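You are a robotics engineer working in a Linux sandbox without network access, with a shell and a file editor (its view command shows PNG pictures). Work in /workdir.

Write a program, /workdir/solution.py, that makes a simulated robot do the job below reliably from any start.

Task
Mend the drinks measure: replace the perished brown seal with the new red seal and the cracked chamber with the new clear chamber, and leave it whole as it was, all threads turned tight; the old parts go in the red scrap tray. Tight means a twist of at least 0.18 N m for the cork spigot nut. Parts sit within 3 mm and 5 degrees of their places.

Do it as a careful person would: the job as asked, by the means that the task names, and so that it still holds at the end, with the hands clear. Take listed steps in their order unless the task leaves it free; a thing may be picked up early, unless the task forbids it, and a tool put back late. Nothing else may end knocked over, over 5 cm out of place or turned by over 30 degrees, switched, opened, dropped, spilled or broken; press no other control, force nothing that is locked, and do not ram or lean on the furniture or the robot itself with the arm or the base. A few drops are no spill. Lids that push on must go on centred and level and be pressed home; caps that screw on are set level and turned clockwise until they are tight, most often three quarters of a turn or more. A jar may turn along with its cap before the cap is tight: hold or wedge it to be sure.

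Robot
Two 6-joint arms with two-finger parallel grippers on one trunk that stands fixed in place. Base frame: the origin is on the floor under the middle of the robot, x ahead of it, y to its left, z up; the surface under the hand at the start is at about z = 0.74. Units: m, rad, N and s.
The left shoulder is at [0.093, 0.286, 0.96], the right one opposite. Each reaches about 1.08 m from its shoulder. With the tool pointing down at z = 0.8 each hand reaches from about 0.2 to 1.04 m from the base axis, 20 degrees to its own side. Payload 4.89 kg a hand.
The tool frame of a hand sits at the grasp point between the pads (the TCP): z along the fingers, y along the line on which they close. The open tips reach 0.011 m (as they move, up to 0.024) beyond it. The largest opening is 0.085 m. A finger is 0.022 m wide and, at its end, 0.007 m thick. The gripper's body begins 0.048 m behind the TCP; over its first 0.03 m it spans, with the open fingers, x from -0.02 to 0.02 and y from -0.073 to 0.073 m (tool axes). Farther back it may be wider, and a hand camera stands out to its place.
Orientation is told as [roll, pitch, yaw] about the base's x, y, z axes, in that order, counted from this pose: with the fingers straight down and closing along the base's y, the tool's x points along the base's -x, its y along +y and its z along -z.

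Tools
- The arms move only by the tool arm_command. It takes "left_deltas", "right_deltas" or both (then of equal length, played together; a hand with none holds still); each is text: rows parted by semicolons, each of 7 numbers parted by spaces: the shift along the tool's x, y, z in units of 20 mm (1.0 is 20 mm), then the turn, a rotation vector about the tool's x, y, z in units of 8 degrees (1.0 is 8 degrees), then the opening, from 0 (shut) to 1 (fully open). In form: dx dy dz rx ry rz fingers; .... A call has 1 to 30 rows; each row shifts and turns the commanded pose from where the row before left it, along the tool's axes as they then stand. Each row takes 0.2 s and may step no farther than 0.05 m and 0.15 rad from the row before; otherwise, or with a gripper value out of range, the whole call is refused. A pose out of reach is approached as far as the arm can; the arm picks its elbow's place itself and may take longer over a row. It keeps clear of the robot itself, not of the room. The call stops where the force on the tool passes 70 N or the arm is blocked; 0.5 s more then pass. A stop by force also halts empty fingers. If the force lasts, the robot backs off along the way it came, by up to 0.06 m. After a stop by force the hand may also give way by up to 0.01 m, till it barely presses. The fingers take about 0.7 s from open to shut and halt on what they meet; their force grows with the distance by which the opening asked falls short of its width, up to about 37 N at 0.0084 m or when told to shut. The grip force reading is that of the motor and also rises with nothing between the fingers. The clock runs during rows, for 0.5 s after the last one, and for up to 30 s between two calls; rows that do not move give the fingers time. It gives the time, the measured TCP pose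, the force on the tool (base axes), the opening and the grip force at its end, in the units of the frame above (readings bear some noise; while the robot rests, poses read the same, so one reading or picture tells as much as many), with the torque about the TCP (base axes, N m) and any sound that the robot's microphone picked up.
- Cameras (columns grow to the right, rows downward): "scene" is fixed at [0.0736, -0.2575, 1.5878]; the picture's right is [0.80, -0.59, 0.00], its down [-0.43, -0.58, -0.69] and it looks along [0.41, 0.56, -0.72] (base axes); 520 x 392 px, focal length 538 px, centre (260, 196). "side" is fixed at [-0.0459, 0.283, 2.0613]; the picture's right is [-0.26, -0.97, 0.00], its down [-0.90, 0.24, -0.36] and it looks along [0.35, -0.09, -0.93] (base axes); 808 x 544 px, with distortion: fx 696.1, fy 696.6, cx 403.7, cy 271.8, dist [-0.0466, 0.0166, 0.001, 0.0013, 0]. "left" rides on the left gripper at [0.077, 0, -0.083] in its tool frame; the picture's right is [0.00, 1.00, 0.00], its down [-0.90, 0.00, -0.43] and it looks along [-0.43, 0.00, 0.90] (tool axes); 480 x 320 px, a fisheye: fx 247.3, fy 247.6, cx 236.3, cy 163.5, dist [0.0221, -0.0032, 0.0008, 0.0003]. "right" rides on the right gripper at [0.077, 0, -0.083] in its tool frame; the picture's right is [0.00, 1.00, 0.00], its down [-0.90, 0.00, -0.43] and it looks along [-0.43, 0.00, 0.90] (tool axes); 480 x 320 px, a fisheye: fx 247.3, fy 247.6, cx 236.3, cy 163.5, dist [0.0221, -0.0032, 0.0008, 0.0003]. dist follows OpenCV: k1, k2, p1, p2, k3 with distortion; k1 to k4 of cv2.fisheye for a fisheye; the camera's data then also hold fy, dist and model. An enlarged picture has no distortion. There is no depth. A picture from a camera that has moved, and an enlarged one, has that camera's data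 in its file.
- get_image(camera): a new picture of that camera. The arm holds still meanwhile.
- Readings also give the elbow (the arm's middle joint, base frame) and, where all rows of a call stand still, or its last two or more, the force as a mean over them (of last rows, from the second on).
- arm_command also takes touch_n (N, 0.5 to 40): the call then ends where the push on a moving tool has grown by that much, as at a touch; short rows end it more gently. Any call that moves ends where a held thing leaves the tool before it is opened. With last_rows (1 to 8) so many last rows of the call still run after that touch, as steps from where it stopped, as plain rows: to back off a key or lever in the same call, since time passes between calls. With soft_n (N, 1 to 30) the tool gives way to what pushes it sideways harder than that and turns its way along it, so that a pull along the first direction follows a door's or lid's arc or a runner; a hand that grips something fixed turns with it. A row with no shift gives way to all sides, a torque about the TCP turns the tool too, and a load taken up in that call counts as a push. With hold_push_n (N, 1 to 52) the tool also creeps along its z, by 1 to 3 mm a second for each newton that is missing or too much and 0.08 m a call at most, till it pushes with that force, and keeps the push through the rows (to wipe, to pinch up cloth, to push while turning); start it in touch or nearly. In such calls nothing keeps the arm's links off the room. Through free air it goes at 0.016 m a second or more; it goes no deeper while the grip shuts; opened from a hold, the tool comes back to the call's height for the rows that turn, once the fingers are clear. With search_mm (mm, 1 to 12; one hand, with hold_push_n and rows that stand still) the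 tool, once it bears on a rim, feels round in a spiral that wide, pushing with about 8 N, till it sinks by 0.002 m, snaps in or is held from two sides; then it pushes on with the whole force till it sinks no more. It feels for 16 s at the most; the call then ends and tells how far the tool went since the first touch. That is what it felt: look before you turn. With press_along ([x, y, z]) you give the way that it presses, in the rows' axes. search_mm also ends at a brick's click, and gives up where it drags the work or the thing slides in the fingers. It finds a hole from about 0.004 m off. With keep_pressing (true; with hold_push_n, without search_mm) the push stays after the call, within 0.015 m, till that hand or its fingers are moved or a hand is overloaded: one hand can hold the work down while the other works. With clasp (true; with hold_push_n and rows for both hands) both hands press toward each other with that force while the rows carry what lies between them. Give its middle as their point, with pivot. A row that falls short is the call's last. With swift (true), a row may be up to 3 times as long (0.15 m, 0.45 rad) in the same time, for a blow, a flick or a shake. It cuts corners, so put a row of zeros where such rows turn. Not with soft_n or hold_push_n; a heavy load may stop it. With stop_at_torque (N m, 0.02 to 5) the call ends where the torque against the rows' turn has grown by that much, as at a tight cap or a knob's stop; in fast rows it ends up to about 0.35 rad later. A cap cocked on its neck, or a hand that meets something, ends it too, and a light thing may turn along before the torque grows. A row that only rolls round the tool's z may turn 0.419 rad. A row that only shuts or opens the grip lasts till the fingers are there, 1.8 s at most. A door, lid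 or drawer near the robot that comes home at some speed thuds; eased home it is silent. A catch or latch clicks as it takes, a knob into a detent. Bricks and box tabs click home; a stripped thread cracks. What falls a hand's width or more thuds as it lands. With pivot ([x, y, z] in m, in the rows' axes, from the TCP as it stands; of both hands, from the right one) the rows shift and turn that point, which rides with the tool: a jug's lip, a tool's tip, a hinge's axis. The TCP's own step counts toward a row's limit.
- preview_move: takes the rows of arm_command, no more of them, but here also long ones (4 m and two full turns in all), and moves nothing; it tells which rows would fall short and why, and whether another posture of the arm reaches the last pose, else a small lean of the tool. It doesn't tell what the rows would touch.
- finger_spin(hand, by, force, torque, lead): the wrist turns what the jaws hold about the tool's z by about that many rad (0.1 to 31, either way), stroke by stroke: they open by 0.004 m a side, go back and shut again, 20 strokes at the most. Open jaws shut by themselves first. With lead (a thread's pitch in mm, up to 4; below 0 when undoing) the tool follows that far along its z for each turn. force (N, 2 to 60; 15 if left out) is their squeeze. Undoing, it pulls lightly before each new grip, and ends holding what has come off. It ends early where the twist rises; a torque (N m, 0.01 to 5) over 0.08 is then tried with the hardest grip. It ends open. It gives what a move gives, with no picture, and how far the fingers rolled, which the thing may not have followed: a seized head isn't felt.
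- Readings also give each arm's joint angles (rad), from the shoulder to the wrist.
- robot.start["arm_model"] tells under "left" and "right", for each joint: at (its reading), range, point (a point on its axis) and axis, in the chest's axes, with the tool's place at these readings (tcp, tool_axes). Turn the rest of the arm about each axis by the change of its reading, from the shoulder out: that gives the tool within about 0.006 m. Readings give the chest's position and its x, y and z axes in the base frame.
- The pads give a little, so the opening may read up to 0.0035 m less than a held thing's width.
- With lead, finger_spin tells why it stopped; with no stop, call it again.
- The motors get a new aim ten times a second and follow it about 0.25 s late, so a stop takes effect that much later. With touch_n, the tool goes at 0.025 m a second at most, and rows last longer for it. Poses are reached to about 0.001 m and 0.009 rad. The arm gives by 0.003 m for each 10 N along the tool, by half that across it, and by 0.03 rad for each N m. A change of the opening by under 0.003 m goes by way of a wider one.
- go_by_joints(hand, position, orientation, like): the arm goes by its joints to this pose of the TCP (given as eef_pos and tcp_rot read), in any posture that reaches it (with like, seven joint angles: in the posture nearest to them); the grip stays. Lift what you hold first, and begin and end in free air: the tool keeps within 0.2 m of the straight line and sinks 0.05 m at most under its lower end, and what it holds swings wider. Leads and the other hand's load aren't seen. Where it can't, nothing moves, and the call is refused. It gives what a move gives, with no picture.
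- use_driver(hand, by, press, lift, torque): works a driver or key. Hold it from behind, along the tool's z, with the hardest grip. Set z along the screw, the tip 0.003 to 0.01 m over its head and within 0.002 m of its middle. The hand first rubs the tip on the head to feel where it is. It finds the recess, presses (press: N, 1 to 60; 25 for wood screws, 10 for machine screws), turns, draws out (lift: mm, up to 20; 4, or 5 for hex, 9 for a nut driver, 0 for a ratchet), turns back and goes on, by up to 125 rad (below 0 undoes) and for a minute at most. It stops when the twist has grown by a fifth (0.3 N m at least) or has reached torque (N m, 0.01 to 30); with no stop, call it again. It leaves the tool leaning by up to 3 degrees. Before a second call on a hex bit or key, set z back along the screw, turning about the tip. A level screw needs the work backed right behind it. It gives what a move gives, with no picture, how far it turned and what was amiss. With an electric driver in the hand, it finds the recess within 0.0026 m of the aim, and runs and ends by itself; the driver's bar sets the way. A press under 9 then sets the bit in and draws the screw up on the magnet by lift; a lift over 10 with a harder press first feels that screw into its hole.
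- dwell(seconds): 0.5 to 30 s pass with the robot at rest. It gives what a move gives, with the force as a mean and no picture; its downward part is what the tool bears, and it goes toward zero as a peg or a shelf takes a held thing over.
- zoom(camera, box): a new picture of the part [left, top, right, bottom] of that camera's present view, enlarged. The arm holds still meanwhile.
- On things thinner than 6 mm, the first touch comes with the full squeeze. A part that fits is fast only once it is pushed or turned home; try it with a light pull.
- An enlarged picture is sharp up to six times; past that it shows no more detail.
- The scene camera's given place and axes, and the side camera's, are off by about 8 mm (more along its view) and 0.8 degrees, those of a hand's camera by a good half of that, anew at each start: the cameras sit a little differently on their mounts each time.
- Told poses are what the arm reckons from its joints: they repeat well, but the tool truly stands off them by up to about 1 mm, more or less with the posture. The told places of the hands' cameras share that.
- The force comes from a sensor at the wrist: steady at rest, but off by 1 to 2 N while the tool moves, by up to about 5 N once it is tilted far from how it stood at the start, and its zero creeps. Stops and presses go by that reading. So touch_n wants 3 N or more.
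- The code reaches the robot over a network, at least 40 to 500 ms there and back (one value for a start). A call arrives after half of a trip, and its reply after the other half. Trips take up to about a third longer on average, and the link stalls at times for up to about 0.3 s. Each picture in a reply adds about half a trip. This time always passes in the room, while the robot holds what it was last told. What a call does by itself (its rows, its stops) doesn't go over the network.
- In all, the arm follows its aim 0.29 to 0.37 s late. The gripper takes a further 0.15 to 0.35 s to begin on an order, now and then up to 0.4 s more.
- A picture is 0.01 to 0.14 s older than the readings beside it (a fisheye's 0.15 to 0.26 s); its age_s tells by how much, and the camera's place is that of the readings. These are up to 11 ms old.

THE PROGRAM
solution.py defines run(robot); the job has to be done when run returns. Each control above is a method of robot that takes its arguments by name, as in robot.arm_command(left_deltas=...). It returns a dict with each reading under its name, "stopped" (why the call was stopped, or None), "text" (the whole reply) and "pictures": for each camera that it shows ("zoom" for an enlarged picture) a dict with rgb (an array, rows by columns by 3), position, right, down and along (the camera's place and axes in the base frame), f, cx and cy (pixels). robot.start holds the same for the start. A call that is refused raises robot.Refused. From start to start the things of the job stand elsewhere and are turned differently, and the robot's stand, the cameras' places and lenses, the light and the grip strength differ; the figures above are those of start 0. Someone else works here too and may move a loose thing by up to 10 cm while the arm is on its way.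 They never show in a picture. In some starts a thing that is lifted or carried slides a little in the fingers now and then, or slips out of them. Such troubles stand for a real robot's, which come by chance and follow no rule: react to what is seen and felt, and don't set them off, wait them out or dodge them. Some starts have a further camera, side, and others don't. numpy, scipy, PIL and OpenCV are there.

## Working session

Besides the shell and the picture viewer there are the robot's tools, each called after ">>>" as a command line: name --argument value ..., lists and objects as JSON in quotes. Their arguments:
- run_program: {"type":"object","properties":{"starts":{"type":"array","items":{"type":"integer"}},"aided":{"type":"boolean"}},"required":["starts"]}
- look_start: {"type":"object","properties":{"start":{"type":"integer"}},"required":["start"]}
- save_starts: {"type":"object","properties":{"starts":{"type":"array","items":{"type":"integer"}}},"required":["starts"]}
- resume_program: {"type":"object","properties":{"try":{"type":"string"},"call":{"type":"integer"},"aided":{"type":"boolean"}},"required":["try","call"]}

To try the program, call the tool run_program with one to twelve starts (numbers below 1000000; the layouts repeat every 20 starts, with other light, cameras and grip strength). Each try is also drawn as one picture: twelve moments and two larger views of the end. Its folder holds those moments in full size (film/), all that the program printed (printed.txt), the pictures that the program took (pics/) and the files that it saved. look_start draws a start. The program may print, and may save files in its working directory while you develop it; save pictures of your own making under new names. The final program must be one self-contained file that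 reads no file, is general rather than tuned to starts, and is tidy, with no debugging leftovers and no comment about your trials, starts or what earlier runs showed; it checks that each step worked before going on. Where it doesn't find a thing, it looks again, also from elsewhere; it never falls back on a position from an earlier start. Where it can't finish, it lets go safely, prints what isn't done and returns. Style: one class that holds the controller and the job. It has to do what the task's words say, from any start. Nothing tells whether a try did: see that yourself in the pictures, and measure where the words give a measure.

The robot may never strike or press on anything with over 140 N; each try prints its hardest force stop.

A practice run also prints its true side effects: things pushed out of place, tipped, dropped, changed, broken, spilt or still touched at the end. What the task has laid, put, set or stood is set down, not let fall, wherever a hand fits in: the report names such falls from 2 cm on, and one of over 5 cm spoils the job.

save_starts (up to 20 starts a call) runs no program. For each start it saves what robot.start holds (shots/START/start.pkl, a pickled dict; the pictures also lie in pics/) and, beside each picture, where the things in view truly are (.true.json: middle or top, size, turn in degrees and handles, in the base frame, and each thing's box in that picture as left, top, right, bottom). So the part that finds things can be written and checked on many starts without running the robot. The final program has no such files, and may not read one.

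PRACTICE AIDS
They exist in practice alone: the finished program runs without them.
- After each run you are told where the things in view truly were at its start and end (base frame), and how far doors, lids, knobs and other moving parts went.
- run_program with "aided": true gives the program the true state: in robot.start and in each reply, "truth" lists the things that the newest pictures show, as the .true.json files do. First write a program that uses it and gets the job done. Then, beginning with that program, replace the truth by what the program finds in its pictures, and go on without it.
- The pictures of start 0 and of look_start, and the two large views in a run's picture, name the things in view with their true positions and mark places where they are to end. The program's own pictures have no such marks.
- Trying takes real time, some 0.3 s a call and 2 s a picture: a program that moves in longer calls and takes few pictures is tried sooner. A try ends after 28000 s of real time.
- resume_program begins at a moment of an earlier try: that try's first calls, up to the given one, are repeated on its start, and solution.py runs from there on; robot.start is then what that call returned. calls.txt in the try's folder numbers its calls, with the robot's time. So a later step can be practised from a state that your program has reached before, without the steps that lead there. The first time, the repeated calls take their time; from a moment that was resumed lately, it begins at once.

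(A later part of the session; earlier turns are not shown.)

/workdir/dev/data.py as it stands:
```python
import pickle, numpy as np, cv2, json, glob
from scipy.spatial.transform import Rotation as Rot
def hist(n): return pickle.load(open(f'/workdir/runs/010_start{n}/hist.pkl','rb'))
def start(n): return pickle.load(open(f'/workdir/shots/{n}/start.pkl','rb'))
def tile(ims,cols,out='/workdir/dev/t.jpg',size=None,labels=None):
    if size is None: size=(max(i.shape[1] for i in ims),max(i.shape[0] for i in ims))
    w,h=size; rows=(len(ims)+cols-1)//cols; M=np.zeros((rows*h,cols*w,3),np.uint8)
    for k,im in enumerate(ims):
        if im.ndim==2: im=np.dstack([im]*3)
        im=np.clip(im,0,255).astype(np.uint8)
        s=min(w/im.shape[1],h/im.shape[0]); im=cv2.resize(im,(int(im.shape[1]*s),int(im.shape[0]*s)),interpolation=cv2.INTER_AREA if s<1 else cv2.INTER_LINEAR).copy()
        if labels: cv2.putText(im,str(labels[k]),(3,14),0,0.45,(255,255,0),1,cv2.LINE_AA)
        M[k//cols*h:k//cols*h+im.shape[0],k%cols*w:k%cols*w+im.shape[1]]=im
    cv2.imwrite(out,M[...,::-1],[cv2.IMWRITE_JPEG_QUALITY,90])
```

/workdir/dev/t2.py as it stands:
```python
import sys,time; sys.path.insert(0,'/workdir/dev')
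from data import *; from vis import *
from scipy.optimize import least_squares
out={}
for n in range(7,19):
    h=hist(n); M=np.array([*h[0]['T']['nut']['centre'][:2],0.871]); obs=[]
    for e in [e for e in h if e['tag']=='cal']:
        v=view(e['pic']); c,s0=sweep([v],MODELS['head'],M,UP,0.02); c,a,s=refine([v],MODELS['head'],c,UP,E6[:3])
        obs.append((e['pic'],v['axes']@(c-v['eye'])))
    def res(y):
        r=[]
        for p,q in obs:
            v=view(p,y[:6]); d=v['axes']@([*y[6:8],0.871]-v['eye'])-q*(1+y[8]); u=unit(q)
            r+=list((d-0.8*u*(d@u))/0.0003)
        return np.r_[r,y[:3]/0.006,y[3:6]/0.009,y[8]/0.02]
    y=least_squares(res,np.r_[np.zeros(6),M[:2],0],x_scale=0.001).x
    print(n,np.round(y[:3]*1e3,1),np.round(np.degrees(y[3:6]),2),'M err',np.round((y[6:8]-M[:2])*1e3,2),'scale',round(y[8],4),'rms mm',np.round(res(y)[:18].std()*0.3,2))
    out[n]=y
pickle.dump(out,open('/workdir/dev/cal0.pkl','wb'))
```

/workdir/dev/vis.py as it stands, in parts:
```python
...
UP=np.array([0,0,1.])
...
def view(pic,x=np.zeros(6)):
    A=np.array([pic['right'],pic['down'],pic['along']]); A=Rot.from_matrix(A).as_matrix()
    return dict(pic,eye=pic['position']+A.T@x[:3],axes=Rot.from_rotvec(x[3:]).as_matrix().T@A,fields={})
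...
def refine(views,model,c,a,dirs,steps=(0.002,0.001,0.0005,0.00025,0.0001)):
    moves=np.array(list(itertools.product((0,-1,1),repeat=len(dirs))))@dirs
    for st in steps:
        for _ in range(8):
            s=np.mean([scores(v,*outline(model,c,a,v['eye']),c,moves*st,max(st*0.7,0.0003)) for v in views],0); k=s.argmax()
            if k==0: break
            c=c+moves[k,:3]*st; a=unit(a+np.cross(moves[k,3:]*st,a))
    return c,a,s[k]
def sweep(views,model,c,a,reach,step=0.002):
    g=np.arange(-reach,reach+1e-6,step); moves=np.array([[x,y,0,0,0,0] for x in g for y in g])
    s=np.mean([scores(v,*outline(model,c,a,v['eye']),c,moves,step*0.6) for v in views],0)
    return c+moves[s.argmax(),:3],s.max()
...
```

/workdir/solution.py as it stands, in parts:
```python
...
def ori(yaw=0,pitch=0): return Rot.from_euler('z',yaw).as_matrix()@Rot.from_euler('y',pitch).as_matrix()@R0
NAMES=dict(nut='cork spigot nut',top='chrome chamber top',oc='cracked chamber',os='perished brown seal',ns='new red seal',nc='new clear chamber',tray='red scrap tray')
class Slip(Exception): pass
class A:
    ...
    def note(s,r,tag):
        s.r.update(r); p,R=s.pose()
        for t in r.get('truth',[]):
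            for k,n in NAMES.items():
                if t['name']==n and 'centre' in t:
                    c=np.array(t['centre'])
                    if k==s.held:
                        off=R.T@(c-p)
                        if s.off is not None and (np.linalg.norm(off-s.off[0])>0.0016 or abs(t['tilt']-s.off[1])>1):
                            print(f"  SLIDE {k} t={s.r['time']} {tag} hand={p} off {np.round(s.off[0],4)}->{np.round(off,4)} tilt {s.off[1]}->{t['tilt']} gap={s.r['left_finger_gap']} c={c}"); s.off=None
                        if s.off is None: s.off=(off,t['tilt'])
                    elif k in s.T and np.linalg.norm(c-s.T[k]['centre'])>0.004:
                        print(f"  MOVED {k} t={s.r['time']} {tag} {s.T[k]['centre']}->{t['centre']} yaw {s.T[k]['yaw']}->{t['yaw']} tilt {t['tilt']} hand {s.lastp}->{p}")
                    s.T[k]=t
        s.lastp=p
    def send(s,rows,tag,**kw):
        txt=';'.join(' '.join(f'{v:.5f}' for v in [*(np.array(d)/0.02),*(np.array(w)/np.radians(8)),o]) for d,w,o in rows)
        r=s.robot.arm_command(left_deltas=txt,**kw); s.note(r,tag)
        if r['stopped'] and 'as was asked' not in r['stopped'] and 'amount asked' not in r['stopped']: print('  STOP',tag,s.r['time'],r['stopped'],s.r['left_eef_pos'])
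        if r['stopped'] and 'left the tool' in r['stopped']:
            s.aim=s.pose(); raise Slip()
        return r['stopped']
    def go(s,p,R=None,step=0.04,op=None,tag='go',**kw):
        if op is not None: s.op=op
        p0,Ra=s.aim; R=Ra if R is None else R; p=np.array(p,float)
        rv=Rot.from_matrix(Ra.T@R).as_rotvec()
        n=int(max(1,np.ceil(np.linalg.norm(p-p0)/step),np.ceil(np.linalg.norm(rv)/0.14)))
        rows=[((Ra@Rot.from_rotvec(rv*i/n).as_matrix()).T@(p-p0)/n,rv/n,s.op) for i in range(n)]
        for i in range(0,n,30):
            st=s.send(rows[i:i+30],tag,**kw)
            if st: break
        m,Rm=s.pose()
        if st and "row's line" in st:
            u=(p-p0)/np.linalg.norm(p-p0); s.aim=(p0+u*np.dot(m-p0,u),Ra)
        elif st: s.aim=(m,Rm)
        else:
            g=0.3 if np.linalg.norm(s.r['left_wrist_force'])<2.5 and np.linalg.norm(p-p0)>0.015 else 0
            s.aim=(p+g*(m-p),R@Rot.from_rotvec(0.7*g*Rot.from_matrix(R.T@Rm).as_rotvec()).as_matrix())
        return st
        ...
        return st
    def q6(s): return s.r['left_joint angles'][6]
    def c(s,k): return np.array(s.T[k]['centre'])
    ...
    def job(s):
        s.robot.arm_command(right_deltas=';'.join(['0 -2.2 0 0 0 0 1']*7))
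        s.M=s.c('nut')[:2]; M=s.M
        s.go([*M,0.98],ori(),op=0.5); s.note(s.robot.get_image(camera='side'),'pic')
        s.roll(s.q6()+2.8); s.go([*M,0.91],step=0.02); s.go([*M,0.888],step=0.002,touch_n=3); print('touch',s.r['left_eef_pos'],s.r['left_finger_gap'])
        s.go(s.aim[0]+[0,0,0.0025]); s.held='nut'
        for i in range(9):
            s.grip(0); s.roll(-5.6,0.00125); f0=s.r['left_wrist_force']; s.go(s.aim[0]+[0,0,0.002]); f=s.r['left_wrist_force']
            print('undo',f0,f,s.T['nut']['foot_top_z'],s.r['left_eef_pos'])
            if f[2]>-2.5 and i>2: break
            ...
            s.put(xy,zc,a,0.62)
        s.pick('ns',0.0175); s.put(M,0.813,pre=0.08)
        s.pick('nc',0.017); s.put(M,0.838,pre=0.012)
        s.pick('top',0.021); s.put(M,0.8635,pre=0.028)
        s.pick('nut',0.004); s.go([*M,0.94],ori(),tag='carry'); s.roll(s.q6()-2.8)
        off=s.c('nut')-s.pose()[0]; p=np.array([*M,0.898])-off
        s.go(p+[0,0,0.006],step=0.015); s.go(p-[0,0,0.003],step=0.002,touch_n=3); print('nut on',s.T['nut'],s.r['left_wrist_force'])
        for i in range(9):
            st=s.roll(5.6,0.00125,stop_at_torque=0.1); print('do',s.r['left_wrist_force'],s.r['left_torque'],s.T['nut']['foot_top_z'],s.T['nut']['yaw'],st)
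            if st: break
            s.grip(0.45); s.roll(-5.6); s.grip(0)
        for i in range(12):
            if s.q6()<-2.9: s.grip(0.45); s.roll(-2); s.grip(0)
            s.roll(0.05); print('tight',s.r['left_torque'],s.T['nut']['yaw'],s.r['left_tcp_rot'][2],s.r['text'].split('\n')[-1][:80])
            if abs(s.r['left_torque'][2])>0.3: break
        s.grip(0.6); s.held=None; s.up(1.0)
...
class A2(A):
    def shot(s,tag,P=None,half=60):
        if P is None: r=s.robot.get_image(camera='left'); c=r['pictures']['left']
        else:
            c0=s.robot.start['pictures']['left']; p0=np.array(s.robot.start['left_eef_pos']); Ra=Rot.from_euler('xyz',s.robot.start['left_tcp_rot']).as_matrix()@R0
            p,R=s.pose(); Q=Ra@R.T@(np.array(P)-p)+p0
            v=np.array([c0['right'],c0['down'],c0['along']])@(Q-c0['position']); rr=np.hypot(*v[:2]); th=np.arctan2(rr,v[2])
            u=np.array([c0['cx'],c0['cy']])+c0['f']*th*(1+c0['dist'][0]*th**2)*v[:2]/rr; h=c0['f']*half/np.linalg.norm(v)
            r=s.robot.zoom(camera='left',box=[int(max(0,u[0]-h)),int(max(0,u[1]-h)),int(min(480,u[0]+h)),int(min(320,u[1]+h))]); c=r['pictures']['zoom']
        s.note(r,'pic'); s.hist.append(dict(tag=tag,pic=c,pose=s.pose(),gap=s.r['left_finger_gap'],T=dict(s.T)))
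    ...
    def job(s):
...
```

View /workdir/dev/t.jpg

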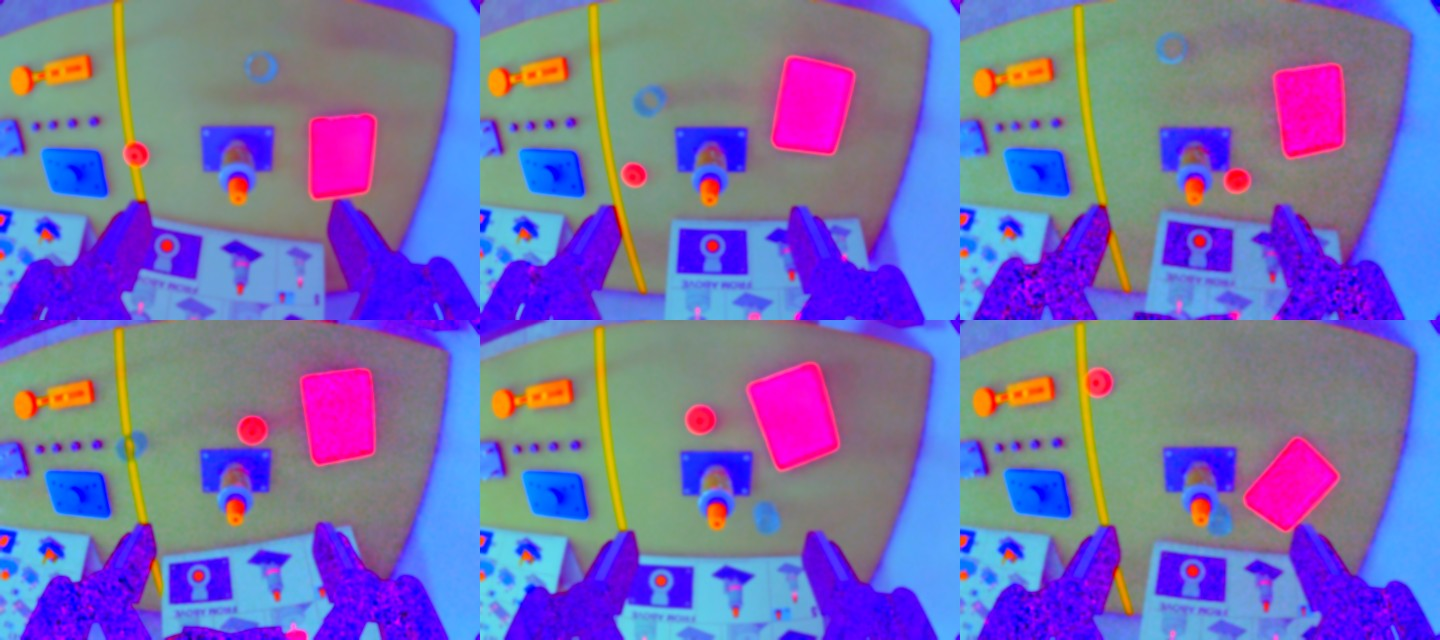

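```bash
cd /workdir; cat >> dev/vis.py <<'E'
MODELS=dict(
 seal=dict(profile=[(22,0),(22,7.4),(17.7,8),(17.7,12.7),(16.4,14)],rings=[(22,.6),(22,7.4),(17.7,12.7),(16.4,14),(4.4,13.1),(4.4,.9)]),
 chamber=dict(profile=[(22,0),(22,48)],rings=[(22.2,12),(22.2,36),(22,47.7),(18,47.5),(22,.3),(18,.5)],clear=True),
 top=dict(profile=[(16.4,0),(17.7,1.3),(17.7,6),(23,6.4),(23,14),(22.3,15)],rings=[(16.4,0),(17.7,1.3),(23,6.4),(23,13.9),(22.3,15),(4.5,13.8),(5.3,15),(4.5,1)]),
 nut=dict(profile=[(14,0),(14,13.5),(10.6,14.1),(8.5,40.1),(7.5,41)],rings=[(14,.8),(13.7,13.5),(10.6,14.2),(8.5,40.1),(2.9,41.1)]),
 head=dict(profile=[(23,-9),(23,-1),(14,0),(14,13.5),(10.6,14.1),(8.5,40.1),(7.5,41)],rings=[(23,-1.1),(22.3,0),(14,.8),(13.7,13.5),(10.6,14.2),(8.5,40.1),(2.9,41.1)]),
)
E
python dev/t2.py | awk '{print}' | sed 's/.*M err//' | tr '\n' ';'; echo
cat > dev/t4.py <<'E'
import sys,time; sys.path.insert(0,'/workdir/dev')
from data import *; from vis import *; import vis
cal=pickle.load(open('/workdir/dev/cal0.pkl','rb'))
K=float(sys.argv[1]); FL=float(sys.argv[2])
def field(v,sig):
    sig=round(max(sig,0.8),1)
    if sig not in v['fields']:
        L=np.log(cv2.GaussianBlur(v['rgb'].astype(np.float32),(0,0),1.0)+10); m=L.mean(2,keepdims=True)
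        im=m+K*cv2.GaussianBlur(L-m,(0,0),1.0)
        gx,gy=cv2.Sobel(im,-1,1,0)/8,cv2.Sobel(im,-1,0,1)/8
        D=np.dstack([(gx*gx-gy*gy).sum(2),2*(gx*gy).sum(2)]); e=np.linalg.norm(D,axis=2)
        floor=FL*np.median(e)+1e-6
        D=D/np.sqrt((e+floor)*(cv2.dilate(e,np.ones((7,7)))+floor))[...,None]
        v['fields'][sig]=cv2.GaussianBlur(D,(0,0),sig)*np.hypot(1,sig/1.5)
    return v['fields'][sig]
if K: vis.field=field
res={}
for n in range(7,19):
    h=hist(n); sv=[e for e in h if e['tag']=='survey']
    for key,m,c0 in (('nut','head',None),('ns','seal',1),('nc','chamber',1)):
        views=[view(e['pic'],cal[n][:6] if c0 else np.zeros(6)) for e in sv]
        T=sv[0]['T'][key]; tr=np.array([*T['centre'][:2],T['foot_top_z'][0]]); C=[]
        for x in np.arange(0.26,0.72,0.06):
            for y in np.arange(-0.15,0.55,0.06):
                C.append(sweep(views if c0 else views[:1],MODELS[m],np.array([x,y,tr[2]]),UP,0.03,0.003))
        t=max(s for c,s in C if np.linalg.norm(c-tr)<0.015) if any(np.linalg.norm(c-tr)<0.015 for c,s in C) else 0; f=max(s for c,s in C if np.linalg.norm(c-tr)>0.03)
        res.setdefault(key,[]).append(f'{t:.2f}/{f:.2f}')
for k,r in res.items(): print(k,*r)
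E
(python dev/t4.py 0 3 > /tmp/a &  python dev/t4.py 4 3 > /tmp/b; wait); cat /tmp/a /tmp/b
```

```text
 [-0.99 -1.06] scale -0.0056 rms mm 0.16; [ 0.8  -0.67] scale -0.0051 rms mm 0.29; [-0.33 -0.59] scale 0.0002 rms mm 0.22; [ 0.62 -0.11] scale -0.0048 rms mm 0.19; [-0.81 -0.33] scale -0.0009 rms mm 0.18; [-0.32 -0.96] scale -0.0022 rms mm 0.11; [0.32 0.97] scale 0.0008 rms mm 0.22; [-1.08 -0.07] scale 0.005 rms mm 0.47; [ 1.37 -1.07] scale -0.0013 rms mm 0.15; [ 0.64 -0.75] scale -0.0088 rms mm 0.17; [ 0.86 -0.01] scale -0.0032 rms mm 0.37; [0.41 0.42] scale -0.0039 rms mm 0.25;
nut 0.50/0.36 0.46/0.34 0.48/0.31 0.49/0.31 0.45/0.37 0.43/0.44 0.43/0.39 0.44/0.42 0.49/0.41 0.47/0.38 0.46/0.48 0.42/0.38
ns 0.64/0.32 0.65/0.28 0.55/0.33 0.54/0.30 0.69/0.31 0.68/0.31 0.63/0.28 0.65/0.28 0.51/0.30 0.55/0.30 0.67/0.33 0.41/0.32
nc 0.32/0.34 0.38/0.35 0.42/0.27 0.31/0.32 0.28/0.34 0.32/0.43 0.30/0.45 0.34/0.42 0.41/0.30 0.40/0.28 0.28/0.49 0.21/0.21
nut 0.64/0.40 0.63/0.37 0.63/0.30 0.64/0.30 0.63/0.36 0.62/0.42 0.58/0.40 0.62/0.42 0.64/0.42 0.62/0.36 0.63/0.47 0.60/0.38
ns 0.68/0.44 0.73/0.44 0.61/0.41 0.61/0.36 0.75/0.37 0.74/0.38 0.70/0.31 0.73/0.38 0.57/0.37 0.59/0.38 0.73/0.37 0.47/0.37
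nc 0.55/0.35 0.55/0.40 0.52/0.32 0.29/0.36 0.45/0.40 0.47/0.48 0.28/0.51 0.48/0.49 0.52/0.35 0.49/0.31 0.47/0.53 0.39/0.22
```

```bash
cd /workdir; cat > dev/t5.py <<'E'
import sys,time; sys.path.insert(0,'/workdir/dev')
from data import *; from vis import *; import vis
cal=pickle.load(open('/workdir/dev/cal0.pkl','rb'))
K=float(sys.argv[1]); FL=float(sys.argv[2])
def field(v,sig):
    sig=round(max(sig,0.8),1)
    if sig not in v['fields']:
        L=np.log(cv2.GaussianBlur(v['rgb'].astype(np.float32),(0,0),1.0)+10); m=L.mean(2,keepdims=True)
        im=m+K*cv2.GaussianBlur(L-m,(0,0),1.0)
        gx,gy=cv2.Sobel(im,-1,1,0)/8,cv2.Sobel(im,-1,0,1)/8
        D=np.dstack([(gx*gx-gy*gy).sum(2),2*(gx*gy).sum(2)]); e=np.linalg.norm(D,axis=2)
        floor=FL*np.median(e)+1e-6
        D=D/np.sqrt((e+floor)*(cv2.dilate(e,np.ones((7,7)))+floor))[...,None]
        v['fields'][sig]=cv2.GaussianBlur(D,(0,0),sig)*np.hypot(1,sig/1.5)
    return v['fields'][sig]
if K: vis.field=field
MM=dict(ns='seal',os='seal',nc='chamber',oc='chamber',top='top',nut='nut'); st={}
for n in range(7,19):
    h=hist(n); off=np.r_[cal[n][6:8]-h[0]['T']['nut']['centre'][:2],0]
    for e in h:
        w,_,k=e['tag'].partition('_')
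        if w in('held','hover','after','over'):
            T=e['T'][k]; c0=np.array([*T['centre'][:2],T['foot_top_z'][0]])+off; v=view(e['pic'],cal[n][:6]); m=MODELS[MM[k]]
            dirs=np.array([E6[0],E6[1],E6[2],E6[3]*30,E6[4]*30]) if w=='held' else E6[:3]
            c,a,s=refine([v],m,c0+[0.0015,-0.001,0.001],UP,dirs,steps=(0.0015,0.0007,0.0003,0.0001))
            R=e['pose'][1]; d=R.T@(c-c0)*1e3
            st.setdefault(e['tag'],[]).append([*d,*np.degrees(R.T@a)[:2],s])
for k,a in sorted(st.items()):
    a=np.array(a)
    if k[:4] in('held','afte','hove'): print(f'{k:10s}','mean',np.round(a.mean(0)[:5],1),'sd',np.round(a.std(0)[:5],1),'score',np.round([a[:,5].min(),a[:,5].mean()],2))
E
(python dev/t5.py 1.5 3 > /tmp/a &  python dev/t5.py 4 3 > /tmp/b; wait); cat /tmp/a; echo; cat /tmp/b
```

```text
after_nc   mean [ 0.2  0.1 -0.4 -0.1 -0.1] sd [0.5 0.4 0.5 0.1 0.1] score [0.46 0.54]
after_ns   mean [ 0.2  0.2 -0.7 -0.1  0. ] sd [0.9 0.4 1.5 0.1 0.1] score [0.51 0.64]
after_nut  mean [ 0.2  0.3  0.1 -0.2  0.1] sd [0.6 0.3 1.2 0.4 0.6] score [0.61 0.68]
after_oc   mean [ 0.3  0.  -0.3 -0.   0. ] sd [0.4 0.5 0.6 0.1 0.1] score [0.53 0.61]
after_os   mean [ 0.3  0.  -0.6 -0.1  0. ] sd [0.3 0.5 0.7 0.1 0.1] score [0.57 0.66]
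after_top  mean [-0.   0.1 -0.2 -0.1  0. ] sd [0.5 0.5 0.6 0.1 0.1] score [0.62 0.7 ]
held_nc    mean [-0.2  0.3 -0.1  0.  -0.2] sd [0.4 0.3 0.6 0.1 0.2] score [0.42 0.5 ]
held_ns    mean [-0.4  0.3  0.2  0.8  0.1] sd [0.3 0.4 0.7 1.8 0.5] score [0.52 0.64]
held_nut   mean [-0.7  0.2  0.5 -0.5  0.1] sd [0.6 0.3 0.9 0.9 0.2] score [0.49 0.54]
held_oc    mean [-0.   0.1 -0.4 -0.  -0.1] sd [0.4 0.3 0.6 0.2 0.2] score [0.43 0.5 ]
held_os    mean [ 0.2  0.2 -0.4  4.7 -0.6] sd [1.4 0.4 1.3 2.9 1.2] score [0.34 0.45]
held_top   mean [-0.6  0.1  0.3  0.2  0.2] sd [0.5 0.3 0.7 0.2 0.4] score [0.56 0.63]
hover_nc   mean [-0.1  0.2  0.4  0.1  0.1] sd [0.4 0.2 0.6 0.1 0.1] score [0.5  0.62]
hover_ns   mean [ 0.5  0.3 -0.7  0.1  0. ] sd [1.3 0.3 1.9 0.1 0.1] score [0.61 0.78]
hover_nut  mean [-0.1  0.2  0.2  0.   0. ] sd [0.6 0.3 0.8 0.1 0.1] score [0.58 0.66]
hover_top  mean [-0.3  0.2  0.2  0.1 -0. ] sd [0.4 0.4 0.8 0.1 0.1] score [0.62 0.74]

after_nc   mean [ 0.2  0.1 -0.4 -0.1 -0.1] sd [0.5 0.4 0.6 0.1 0.1] score [0.51 0.59]
after_ns   mean [ 0.   0.1 -0.3 -0.1  0. ] sd [0.3 0.4 0.5 0.1 0.1] score [0.61 0.68]
after_nut  mean [ 0.3  0.3 -0.1 -0.2  0.1] sd [0.6 0.3 1.3 0.4 0.6] score [0.67 0.77]
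after_oc   mean [ 0.4  0.  -0.6 -0.   0. ] sd [0.4 0.5 0.6 0.1 0.1] score [0.59 0.66]
after_os   mean [ 0.3  0.  -0.6 -0.1  0. ] sd [0.3 0.5 0.7 0.1 0.1] score [0.63 0.71]
after_top  mean [-0.   0.1 -0.1 -0.1  0. ] sd [0.4 0.5 0.6 0.1 0.1] score [0.7  0.78]
held_nc    mean [-0.2  0.3 -0.1  0.1 -0.1] sd [0.4 0.3 0.6 0.1 0.1] score [0.45 0.54]
held_ns    mean [-0.5  0.3  0.3  0.9  0.3] sd [0.4 0.4 0.9 1.7 0.5] score [0.62 0.71]
held_nut   mean [-0.7  0.2  0.6 -0.7  0.1] sd [0.6 0.3 0.9 0.9 0.2] score [0.55 0.61]
held_oc    mean [-0.1  0.1 -0.4  0.  -0.1] sd [0.4 0.4 0.6 0.2 0.2] score [0.44 0.52]
held_os    mean [-0.6  0.1  0.5  4.8  0.1] sd [0.7 0.4 0.9 3.3 0.6] score [0.36 0.49]
held_top   mean [-0.6  0.1  0.3  0.2  0.1] sd [0.5 0.3 0.8 0.2 0.3] score [0.6  0.68]
hover_nc   mean [-0.   0.2  0.3  0.1  0.1] sd [0.4 0.2 0.6 0.1 0.1] score [0.59 0.69]
hover_ns   mean [ 0.1  0.2 -0.1  0.1  0. ] sd [0.4 0.3 0.6 0.1 0.1] score [0.75 0.82]
hover_nut  mean [-0.1  0.2  0.2  0.   0. ] sd [0.5 0.3 0.7 0.1 0.1] score [0.67 0.74]
hover_top  mean [-0.3  0.2  0.3  0.1 -0. ] sd [0.5 0.4 0.7 0.1 0.1] score [0.71 0.81]
```

```bash
cd /workdir; python - <<'E'
import sys; sys.path.insert(0,'dev')
from data import *
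for n in range(7,19):
    print(n,[(e['tag'][5:],e['T'][e['tag'][5:]]['tilt'],e['gap']) for e in hist(n) if e['tag'][:4]=='held'])
E
grep -h -i -A6 "preview" runs/00*/printed.txt | head -30; sed -n 1,12p runs/010_start7/calls.txt | cut -c1-200
```

```text
7 [('nut', 0, 0.0276), ('top', 0, 0.0461), ('oc', 0, 0.044), ('os', 0, 0.044), ('ns', 0, 0.0433), ('nc', 0, 0.044), ('top', 1, 0.0461), ('nut', 0, 0.0276)]
8 [('nut', 0, 0.028), ('top', 0, 0.046), ('oc', 0, 0.044), ('os', 0, 0.044), ('ns', 0, 0.044), ('nc', 0, 0.0432), ('top', 0, 0.046), ('nut', 0, 0.028)]
9 [('nut', 0, 0.0281), ('top', 0, 0.046), ('oc', 0, 0.0439), ('os', 0, 0.0439), ('ns', 0, 0.0432), ('nc', 0, 0.0432), ('top', 0, 0.046), ('nut', 0, 0.0281)]
10 [('nut', 0, 0.0281), ('top', 0, 0.046), ('oc', 0, 0.0439), ('os', 0, 0.0439), ('ns', 0, 0.0437), ('nc', 0, 0.0439), ('top', 0, 0.046), ('nut', 0, 0.0281)]
11 [('nut', 0, 0.0281), ('top', 0, 0.0459), ('oc', 1, 0.044), ('os', 0, 0.044), ('ns', 0, 0.044), ('nc', 0, 0.0437), ('top', 0, 0.0459), ('nut', 0, 0.0281)]
12 [('nut', 0, 0.028), ('top', 0, 0.046), ('oc', 0, 0.044), ('os', 0, 0.044), ('ns', 0, 0.044), ('nc', 0, 0.0432)]
13 [('nut', 0, 0.028), ('top', 1, 0.0458), ('oc', 0, 0.0441), ('os', 0, 0.0441), ('ns', 0, 0.0441), ('nc', 0, 0.0441), ('top', 0, 0.0458), ('nut', 0, 0.028)]
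14 [('nut', 0, 0.0272)]
15 [('nut', 0, 0.0279), ('top', 0, 0.046), ('oc', 0, 0.0441), ('os', 0, 0.0441), ('ns', 0, 0.0435), ('nc', 0, 0.0435), ('top', 0, 0.046), ('nut', 0, 0.0279)]
16 [('nut', 0, 0.028), ('top', 0, 0.046), ('oc', 0, 0.044), ('os', 1, 0.0436), ('ns', 0, 0.0432), ('nc', 0, 0.044), ('top', 0, 0.046), ('nut', 0, 0.028)]
17 [('nut', 0, 0.0281), ('top', 0, 0.0461), ('oc', 0, 0.044), ('os', 0, 0.044), ('ns', 0, 0.044), ('nc', 0, 0.044), ('top', 0, 0.0461), ('nut', 0, 0.0281)]
18 [('nut', 0, 0.028), ('top', 1, 0.0461), ('oc', 0, 0.044), ('os', 0, 0.044), ('ns', 0, 0.044), ('nc', 0, 0.0432), ('top', 0, 0.0456), ('nut', 0, 0.028)]
1 2.1 s arm_command
2 4.3 s arm_command
3 4.6 s zoom
4 5.1 s get_image
5 7.6 s arm_command
6 7.9 s zoom
7 8.5 s get_image
8 10.8 s arm_command
9 11.1 s zoom
10 14.8 s arm_command
11 15.1 s zoom
12 18.8 s arm_command
```

```bash
cd /workdir; cat > main.py <<'E'
"""Mends the drinks measure with the left hand.

Its parts are solids of revolution. They are found by fitting their outlines to
the edges in enlarged pictures of the hand camera, which is first calibrated on
the measure itself. Each move of a part is checked by touch and by sight, and is
done again from wherever the part turns out to be.

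Lengths are in metres, those of the shapes in millimetres. A hand pose is the
array (x, y, z, roll, pitch, yaw).
"""
import itertools
from collections import namedtuple

import cv2
import numpy as np
from scipy.optimize import least_squares
from scipy.spatial.transform import Rotation

# profile: corners (radius, height) from the foot up; rings: circles that show as edges;
# rests: tilts in degrees at which it may lie; hold: height at which the pads take it.
Shape = namedtuple('Shape', 'profile rings rests hold clear')
# seat: height of its foot over the table in the whole measure; tint: colour against the table's.
Part = namedtuple('Part', 'name shape seat tint')
Pose = namedtuple('Pose', 'middle axis')
Tray = namedtuple('Tray', 'middle yaw')

SEAL = Shape(((22, 0), (22, 7.4), (17.7, 8), (17.7, 12.7), (16.4, 14)),
             ((22, 0.6), (22, 7.4), (17.7, 12.7), (16.4, 14), (4.4, 13.1), (4.4, 0.9)),
             (0, 20, 160, 180), 4, False)
TUBE = Shape(((22, 0), (22, 48)),
             ((22, 0.3), (18, 0.5), (22.2, 12), (22.2, 36), (22, 47.7), (18, 47.5)),
             (0, 15, 90), 27, True)
LID = Shape(((16.4, 0), (17.7, 1.3), (17.7, 6), (23, 6.4), (23, 14), (22.3, 15)),
            ((16.4, 0), (17.7, 1.3), (4.5, 1), (23, 6.4), (23, 13.9), (22.3, 15), (4.5, 13.8), (5.3, 15)),
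            (0, 20, 160, 180), 14.5, False)
SPIGOT = Shape(((14, 0), (14, 13.5), (10.6, 14.1), (8.5, 40.1), (7.5, 41)),
               ((14, 0.8), (13.7, 13.5), (10.6, 14.2), (8.5, 40.1), (2.9, 41.1)),
               (0, 15, 90, 102, 180), 7, False)
CROWN = Shape(((23, 0), (23, 8), (14, 9), (14, 22.5), (10.6, 23.1), (8.5, 49.1), (7.5, 50)),
              ((23, 7.9), (22.3, 9), (14, 9.8), (13.7, 22.5), (10.6, 23.2), (8.5, 49.1), (2.9, 50.1)),
              (0,), 0, False)

HEAD = Part('head of the measure', CROWN, 0.122, (0.21, -0.24))
NUT = Part('cork spigot nut', SPIGOT, 0.131, (0.21, -0.24))
TOP = Part('chrome top', LID, 0.116, (-0.06, 0.16))
OLD_CHAMBER = Part('cracked chamber', TUBE, 0.074, None)
OLD_SEAL = Part('perished seal', SEAL, 0.066, (0.11, -0.06))
NEW_SEAL = Part('new seal', SEAL, 0.066, (0.9, -0.08))
NEW_CHAMBER = Part('new chamber', TUBE, 0.074, None)
SCRAP = (OLD_CHAMBER, OLD_SEAL)

TABLE_GUESS = 0.74
ROD_TIP = 0.1386
THREAD_START = 0.137
LEAD = 0.00125
TIGHT = 0.29                          # N m, well over the twist that is asked for
TRAY_SIZE = np.array([0.15, 0.115])
TRAY_FLOOR, TRAY_RIM = 0.004, 0.024
HOVER, SURVEY = 0.205, 0.34           # heights of the hand over the table
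FULL_GAP, FINGER_REACH = 0.085, 0.0232
WRIST_RANGE = 2.8

UP = np.array([0.0, 0.0, 1.0])
RISE = np.eye(6)[2]
STILL = (np.zeros(3), np.zeros(3))
SHIFTS = np.eye(6)[:3]
CELL = 0.0025
GRID = np.stack(np.meshgrid(np.arange(0.1, 0.9, CELL), np.arange(-0.4, 0.8, CELL), indexing='ij'), -1)


# ---------------------------------------------------------------- geometry

def norm(vectors):
    return np.linalg.norm(vectors, axis=-1)


def unit(vectors):
    return vectors / (norm(vectors)[..., None] + 1e-12)


def wrap(angle, period=2 * np.pi):
    return (angle + period / 2) % period - period / 2


def heading(yaw):
    return np.array([np.cos(yaw), np.sin(yaw), 0.0])


def hand_pose(position, yaw=0.0, pitch=0.0):
    return np.array([*position, 0.0, pitch, yaw])


def tool_axes(hand):
    return Rotation.from_euler('xyz', hand[..., 3:]).as_matrix() @ np.diag([-1.0, 1.0, -1.0])


def axes_about(axis):
    side = unit(np.cross(axis, np.eye(3)[np.abs(axis).argmin()]))
    return np.array([side, np.cross(axis, side), axis])


def height(shape):
    return shape.profile[-1][1] / 1000


def width(shape):
    return max(radius for radius, _ in shape.profile) / 500


def depth(shape, axis):
    """How far the lowest point of a shape lies under its middle."""
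    radius, level = np.array(shape.profile).T / 1000
    return np.max(radius * norm(axis[:2]) - (level - height(shape) / 2) * axis[2])


def resting(shape, spot, floor, axis=UP):
    return Pose(np.array([*spot[:2], floor + depth(shape, axis)]), axis)


def rest_axes(shape):
    return [np.cos(tilt) * UP + np.sin(tilt) * heading(yaw) for tilt in np.radians(shape.rests)
            for yaw in np.linspace(0, 2 * np.pi, 1 + int(30 * np.sin(tilt)), endpoint=False)]


def tray_distance(tray, points):
    """How far points lie outside the tray's outline; below zero inside it."""
    axes = np.array([heading(tray.yaw), heading(tray.yaw + np.pi / 2)])[:, :2]
    return (np.abs((points[..., :2] - tray.middle) @ axes.T) - TRAY_SIZE / 2).max(-1)


def hand_points(gap):
    """Points that fill the fingers, the gripper, its camera and the wrist, in tool axes."""
    inner = gap / 2
    boxes = [(-0.011, 0.011, inner, inner + 0.007, 0.015, FINGER_REACH - 0.001),
             (-0.011, 0.011, inner, inner + 0.0135, -0.02, 0.015),
             (-0.018, 0.018, inner, inner + 0.031, -0.048, -0.022),
             (-0.02, 0.02, 0, 0.07, -0.078, -0.048),
             (-0.037, 0.037, 0, 0.037, -0.15, -0.078),
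             (-0.056, 0.095, 0, 0.014, -0.11, -0.078),
             (-0.05, 0.05, 0, 0.05, -0.28, -0.15)]
    points = []
    for box in boxes:
        spacing = 0.008 if box[4] > -0.12 else 0.018
        sides = [np.linspace(a, b, 2 + int((b - a) / spacing)) for a, b in np.reshape(box, (3, 2))]
        points += itertools.product(*sides)
    return np.vstack([points, np.multiply(points, [1, -1, 1])])


def on_grid(layer, points):
    cells = np.rint((points[..., :2] - GRID[0, 0]) / CELL).astype(int)
    return layer[cells[..., 0].clip(0, layer.shape[0] - 1), cells[..., 1].clip(0, layer.shape[1] - 1)]


# ---------------------------------------------------------------- pictures

def make_view(picture, mount):
    """A picture whose camera is moved and turned by the error of its mount."""
    axes = Rotation.from_matrix([picture['right'], picture['down'], picture['along']]).as_matrix()
    return dict(picture, eye=picture['position'] + mount[:3] @ axes,
                axes=Rotation.from_rotvec(mount[3:]).as_matrix().T @ axes, fields={})


def project(view, points):
    local = (points - view['eye']) @ view['axes'].T
    flat = local[..., :2] / np.maximum(local[..., 2:], 1e-3)
    if view.get('model') == 'fisheye':
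        angle = np.arctan(norm(flat))[..., None]
        flat = unit(flat) * angle * np.polyval([*view['dist'][::-1], 1], angle ** 2)
    return flat * view['f'] + [view['cx'], view['cy']]


def sample(image, view, points):
    """The image's values at rows of points; zero outside it."""
    return cv2.remap(image, project(view, points).astype(np.float32), None, cv2.INTER_LINEAR)


def log_colours(view, blur):
    return np.log(cv2.GaussianBlur(view['rgb'].astype(np.float32), (0, 0), blur) + 6)


def hues(view):
    """Red against green, blue against green, and brightness."""
    red, green, blue = cv2.split(log_colours(view, 1.5))
    return np.dstack([red - green, blue - green, green])


def edge_field(view, blur):
    """Strength and direction of the edges, as vectors at twice their angle."""
    fields, blur = view['fields'], round(max(blur, 0.8), 1)
    if 'sharp' not in fields:
        colours = log_colours(view, 1.0)
        grey = colours.mean(2, keepdims=True)
        image = grey + 4 * cv2.GaussianBlur(colours - grey, (0, 0), 1.0)
        dx, dy = cv2.Sobel(image, -1, 1, 0), cv2.Sobel(image, -1, 0, 1)
        edges = np.dstack([(dy * dy - dx * dx).sum(2), (-2 * dx * dy).sum(2)])
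        strength = norm(edges) + 3 * np.median(norm(edges)) + 1e-5
        fields['sharp'] = edges / np.sqrt(strength * cv2.dilate(strength, np.ones((7, 7))))[..., None]
    if blur not in fields:
        fields[blur] = cv2.GaussianBlur(fields['sharp'], (0, 0), blur) * np.float32(np.hypot(1, blur / 1.5))
    return fields[blur]


def outline(shape, pose, eye):
    """Points and tangents of the edges that the eye sees, counted from the shape's middle."""
    axes, half = axes_about(pose.axis), UP * height(shape) * 500
    eye = axes @ (eye - pose.middle) * 1000 + half
    points, tangents = [], []
    for radius, level in shape.rings:
        angles = np.linspace(0, 2 * np.pi, int(8 + 2.5 * radius), endpoint=False)
        points.append(np.c_[radius * np.cos(angles), radius * np.sin(angles), np.full_like(angles, level)])
        tangents.append(np.c_[-np.sin(angles), np.cos(angles), np.zeros_like(angles)])
    for (r0, z0), (r1, z1) in zip(shape.profile, shape.profile[1:]):
        slope = (r1 - r0) / (z1 - z0)
        graze = (r0 + slope * (eye[2] - z0)) / (norm(eye[:2]) + 1e-9)
        if z1 - z0 > 4 and abs(graze) < 1:
            for side in (-1, 1):
                out = heading(np.arctan2(eye[1], eye[0]) + side * np.arccos(graze))
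                levels = np.arange(1.5, z1 - z0 - 1, 3)[:, None]
                points.append((r0 + slope * levels) * out + (z0 + levels) * UP)
                tangents.append(np.tile(slope * out + UP, (len(levels), 1)))
    points, tangents = np.vstack(points), np.vstack(tangents)
    if not shape.clear:
        rays = points[:, None] + unit(eye - points)[:, None] * np.geomspace(1.3, 70, 24)[:, None]
        radii, levels = np.transpose(shape.profile)
        hidden = (norm(rays[..., :2]) < np.interp(rays[..., 2], levels, radii, 0, 0) - 0.25).any(1)
        points, tangents = points[~hidden], tangents[~hidden]
    return (points - half) @ axes / 1000, tangents @ axes / 1000


def match(views, shape, pose, moves, blur):
    """How well the outline lies on edges after each small move (shift, turn) of the pose."""
    total = 0
    for view in views:
        points, tangents = (rows[::1 + (blur > 0.0015)] for rows in outline(shape, pose, view['eye']))
        placed = pose.middle + points
        du, dv = unit(project(view, placed + tangents) - project(view, placed)).T
        moved = placed + moves[:, None, :3]
        if moves[:, 3:].any():
            moved += np.cross(moves[:, None, 3:], points)
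        edges = sample(edge_field(view, blur * view['f'] / norm(pose.middle - view['eye'])), view, moved)
        total += (edges[..., 0] @ (du * du - dv * dv) + edges[..., 1] @ (2 * du * dv)) / len(points)
    return total / len(views)


def sweep(views, shape, pose, reach, step, directions=SHIFTS[:2]):
    """The best (score, pose) on a lattice of shifts round a pose."""
    ticks = np.arange(-reach, reach + step / 2, step)
    moves = np.array(list(itertools.product(ticks, repeat=len(directions)))) @ directions
    scores = match(views, shape, pose, moves, 0.6 * step)
    return scores.max(), Pose(pose.middle + moves[scores.argmax(), :3], pose.axis)


def refine(views, shape, pose, turns=()):
    """Climbs to the best (score, pose) nearby; the pose may turn about the given axes."""
    directions = np.vstack([SHIFTS, *[np.r_[0, 0, 0, 35 * axis] for axis in turns]])
    moves = np.array(list(itertools.product((0, -1, 1), repeat=len(directions)))) @ directions
    for step in (0.0015, 0.0007, 0.0003, 0.0001):
        for _ in range(8):
            scores = match(views, shape, pose, moves * step, max(0.7 * step, 0.0003))
            best = moves[scores.argmax()] * step
            if not best.any():
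                break
            pose = Pose(pose.middle + best[:3], unit(pose.axis + np.cross(best[3:], pose.axis)))
    return scores.max(), pose


def ranked(fits):
    return sorted(fits, key=lambda fit: -fit[0])


def convincing(shape, score):
    return score > (0.38 if shape.clear else 0.45)


class MeasureMender:
    """Controls the left arm and does the job.

    RuntimeError stands for a mishap after which a step is tried again,
    LookupError for a thing that is nowhere to be seen.
    """

    def __init__(self, robot):
        self.robot = robot
        self.reading = robot.dwell(seconds=0.5)
        self.aim = np.r_[self.reading['left_eef_pos'], self.reading['left_tcp_rot']]
        self.gap = FULL_GAP
        self.lens = robot.get_image(camera='left')['pictures']['left']
        self.lens_hand = self.aim.copy()
        self.mount = np.zeros(6)
        self.table = TABLE_GUESS
        self.table_hue = None
        self.clutter = None               # grid cells that are not bare table
        self.rod = None                   # x and y of the measure's axis
        self.tray = None
        self.places = {}                  # where each part was last seen or put
        self.held = None
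        self.hold = None                  # pose of the held part in tool axes
        self.blocked = []                 # grasps on the way to which the hand met something

    # ------------------------------------------------------------ arm

    def hand(self):
        """The measured hand pose, its yaw counted on like the commanded one."""
        return self.aim + wrap(np.r_[self.reading['left_eef_pos'], self.reading['left_tcp_rot']] - self.aim)

    def force(self):
        return np.array(self.reading['left_wrist_force'])

    def torque(self):
        """The mean torque about the vertical with the arm at rest."""
        return np.mean([self.robot.dwell(seconds=0.5)['left_torque'][2] for _ in range(3)])

    def rows_text(self, rows):
        return '; '.join(' '.join(f'{value:.5f}' for value in
                                  (*shift / 0.02, *turn / np.radians(8), self.gap / FULL_GAP))
                         for shift, turn in rows)

    @staticmethod
    def rows_along(way):
        axes = tool_axes(way)
        return [((end - start)[:3] @ here, Rotation.from_matrix(here.T @ there).as_rotvec())
                for start, end, here, there in zip(way, way[1:], axes, axes[1:])]

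    def send(self, rows, **options):
        """Plays rows and tells why they were stopped, if they were."""
        self.reading = self.robot.arm_command(left_deltas=self.rows_text(rows), **options)
        stop = self.reading['stopped']
        if self.held and not self.gap:
            if 'left the tool' in (stop or '') or self.reading['left_finger_gap'] < width(self.held.shape) / 4:
                self.aim = self.hand()
                self.places[self.held] = resting(self.held.shape, self.aim, self.table)
                self.held = None
                raise RuntimeError('it slipped out of the fingers')
        return stop

    def move(self, goal, step=0.04, trim=0.3, touch=None):
        """Goes straight to a hand pose and tells whether a touch ended the move.

        The share trim of the error that is left is made good in the next move.
        """
        start, change = self.aim, goal - self.aim
        count = 1 + int(max(norm(change[:3]) / step, norm(change[3:]) / 0.14))
        way = np.linspace(start, goal, count + 1)
        for first in range(0, count, 28):
            leg = way[first:first + 29]
            self.aim = leg[-1]
            rest = [STILL] * 2 * (first + 28 >= count)
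            stop = self.send(self.rows_along(leg) + rest, **({'touch_n': touch} if touch else {}))
            if stop and "row's line" in stop:
                self.aim = start + change * ((self.hand() - start)[:3] @ change[:3]) / norm(change[:3]) ** 2
                return True
            if stop:
                self.aim = self.hand()
                raise RuntimeError(f'the arm was stopped ({stop})')
        error = self.hand() - goal
        if norm(error[:3]) > 0.008 or norm(error[3:]) > 0.06:
            self.aim = self.hand()
            raise RuntimeError('the arm fell short')
        self.aim = goal + trim * error
        return False

    def twist(self, angle, lead=0.0, **options):
        """Rolls the tool clockwise, following a thread; tells whether it was stopped."""
        count, wrist = 1 + int(abs(angle) / 0.41), self.wrist()
        stop = self.send([(UP * lead * angle / count / (2 * np.pi), UP * angle / count)] * count, **options)
        done = wrist - self.wrist() if stop else angle
        self.aim = self.aim - done * np.array([0, 0, lead / (2 * np.pi), 0, 0, 1])
        if stop:
            self.aim = self.hand()
        return bool(stop)

    def wrist(self):
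        return self.reading['left_joint angles'][6]

    def fingers(self, gap):
        self.gap = gap
        self.send([STILL])

    def reachable(self, goal):
        above = hand_pose([*goal[:2], self.aim[2]], goal[5], goal[4])
        way = np.vstack([np.linspace(self.aim, above, 16), np.linspace(above, goal, 6)[1:]])
        reply = self.robot.preview_move(left_deltas=self.rows_text(self.rows_along(way)))
        return 'short' not in reply['text']

    def clear_height(self):
        """The height at which the fingers and their load pass over the measure."""
        if not self.held:
            return self.table + HOVER
        return self.table + ROD_TIP + 0.015 + norm(self.hold.middle) + height(self.held.shape) / 2

    def lift(self, level=0.0):
        level = max(level, self.clear_height())
        if self.aim[2] < level - 0.002:
            goal = self.aim + RISE * (level - self.aim[2])
            if self.aim[2] > self.table + ROD_TIP + 0.04:
                self.move(goal)
            elif self.move(goal, step=0.005, trim=0, touch=15):
                raise RuntimeError('the hand caught on something while rising')

    def travel(self, goal):
        """Goes up, then across to over the goal, and down as far as the way is clear."""
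        level = max(goal[2], self.clear_height())
        self.lift(level)
        for z in sorted({max(level, self.aim[2] - 0.003), level}, reverse=True):
            self.move(goal + RISE * (z - goal[2]))

    def lower(self, goal):
        """Feels its way down to a hand pose, which has to be in free air."""
        for offset, trim in ((0.006, 0.8), (0.003, 0.8), (0.0, 0.5)):
            if self.move(goal + RISE * offset, step=0.005, trim=trim, touch=5):
                raise RuntimeError('something was in the way')

    # ------------------------------------------------------------ seeing

    def zoom(self, box):
        box = np.clip(box, 0, self.lens['rgb'].shape[1::-1] * 2).astype(int).tolist()
        return make_view(self.robot.zoom(camera='left', box=box)['pictures']['zoom'], self.mount)

    def look(self, point, half):
        """An enlarged view of what lies within half of a point."""
        hand, lens = self.hand(), make_view(self.lens, self.mount)
        point = tool_axes(self.lens_hand) @ tool_axes(hand).T @ (point - hand[:3]) + self.lens_hand[:3]
        size = lens['f'] * half / norm(point - lens['eye'])
        pixel = np.clip(project(lens, point), 10, np.subtract(lens['rgb'].shape[1::-1], 10))
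        return self.zoom([*pixel - size, *pixel + size])

    def overview(self, spot, yaw=0.0):
        """A view from high up of the table round a spot, clear of the fingers."""
        spot = np.clip(spot[:2], [0.3, -0.15], [0.62, 0.42])
        self.travel(hand_pose([*spot, self.table + SURVEY], yaw))
        return self.look(np.array([*spot, self.table]), 0.185)

    def survey(self, yaw=0.0):
        rows = np.array([0.4, 0.24, 0.08, -0.08])
        return [self.overview([x, y], yaw) for x, ys in ((0.38, rows), (0.55, rows[::-1])) for y in ys]

    def tints(self, view, level):
        """Colours against the table's on the grid at some height, and which cells are in view."""
        image = np.dstack([hues(view) - self.table_hue, np.ones(view['rgb'].shape[:2])]).astype(np.float32)
        values = sample(image, view, np.dstack([GRID, np.full(GRID.shape[:2], self.table + level)]))
        return values[..., :3], values[..., 3] > 0.99

    def map_clutter(self, views):
        """Marks the cells that no view shows as bare table or as the yellow tape on it."""
        bare = np.zeros(GRID.shape[:2], bool)
        for view in views:
            tint, seen = self.tints(view, 0)
            red, blue, light = np.moveaxis(tint, -1, 0)
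            plain = (np.abs(red) < 0.035) & (np.abs(blue) < 0.05)
            tape = (blue < 0) & (red > -0.02) & (red < -0.3 * blue) & (light > -0.3)
            bare |= seen & (plain | tape) & (light > -0.6)
        self.clutter = cv2.medianBlur((~bare).astype(np.uint8), 5) > 0

    def candidates(self, part, views, axes):
        """The likeliest poses of a part in wide views, the best first."""
        shape, fits = part.shape, []
        floor = self.table + (part.seat if part is HEAD else 0.002)
        spots = GRID[10::20, 10::20].reshape(-1, 2)
        if part is not HEAD:
            spots = spots[on_grid(self.relief(), spots) < 0.12]
        for view in views:
            pixels = project(view, np.c_[spots, np.full(len(spots), floor)])
            for spot in spots[((pixels > 0) & (pixels < view['rgb'].shape[1::-1])).all(1)]:
                fits += [(*sweep([view], shape, resting(shape, spot, floor, axis), 0.024, 0.003), view)
                         for axis in axes]
            if part is not HEAD:
                for axis in (UP, -UP):
                    over_rod = resting(shape, self.rod, self.table + 0.105, axis)
                    fits.append((*sweep([view], shape, over_rod, 0.042, 0.003, SHIFTS[2:]), view))
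        distinct = []
        for _, pose, view in ranked(fits)[:400]:
            if len(distinct) < 8 and all(norm(pose.middle - other.middle) > 0.02 for _, other in distinct):
                if self.plausible(part, view, pose):
                    distinct.append(refine([view], shape, pose))
        return [pose for _, pose in ranked(distinct)]

    def plausible(self, part, view, pose):
        """Whether no other part is known to be there, and the colour there is the part's."""
        if any(norm(pose.middle - place.middle) < 0.015 for other, place in self.places.items() if other != part):
            return False
        if part.tint is None:
            return True
        corners = project(view, pose.middle + outline(part.shape, pose, view['eye'])[0]).astype(np.int32)
        inside = cv2.fillConvexPoly(np.zeros(view['rgb'].shape[:2], np.uint8), cv2.convexHull(corners), 1) > 0
        misses = norm((hues(view)[inside] - self.table_hue)[:, :2] - part.tint)
        return np.sum(misses < 0.06 + 0.25 * norm(part.tint)) > 0.12 * inside.sum()

    def inspect(self, part, guess):
        """Looks closely from two sides; gives the part's pose, or None if it is not there."""
        shape, to_rod = part.shape, self.rod - guess.middle[:2]
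        facing = np.clip(np.arctan2(to_rod[1], to_rod[0]), -1.3, 1.3) * (0.02 < norm(to_rod) < 0.14)
        level = self.table + max(HOVER, on_grid(self.relief(), guess.middle) + 0.08)
        views = []
        for yaw in sorted((facing - 0.5, facing + 0.5), key=lambda yaw: abs(yaw - self.aim[5])):
            self.travel(hand_pose([*guess.middle[:2], level], yaw))
            views.append(self.look(guess.middle, 0.06))
        floor = guess.middle[2] - depth(shape, guess.axis)
        rough = ranked(sweep(views, shape, resting(shape, guess.middle, floor, axis), 0.02, 0.002)
                       for axis in rest_axes(shape))
        level_ones = [pose for _, pose in rough if abs(pose.axis[2]) > 0.999]
        fits = [refine(views, shape, pose) for pose in level_ones]
        for pose in level_ones + [pose for _, pose in rough[:3]]:
            score, pose = refine(views, shape, pose, axes_about(pose.axis)[:2])
            fits.append((score - 0.03, pose))
        score, pose = ranked(fits)[0]
        if shape.clear and pose.axis[2] < 0:
            pose = Pose(pose.middle, -pose.axis)
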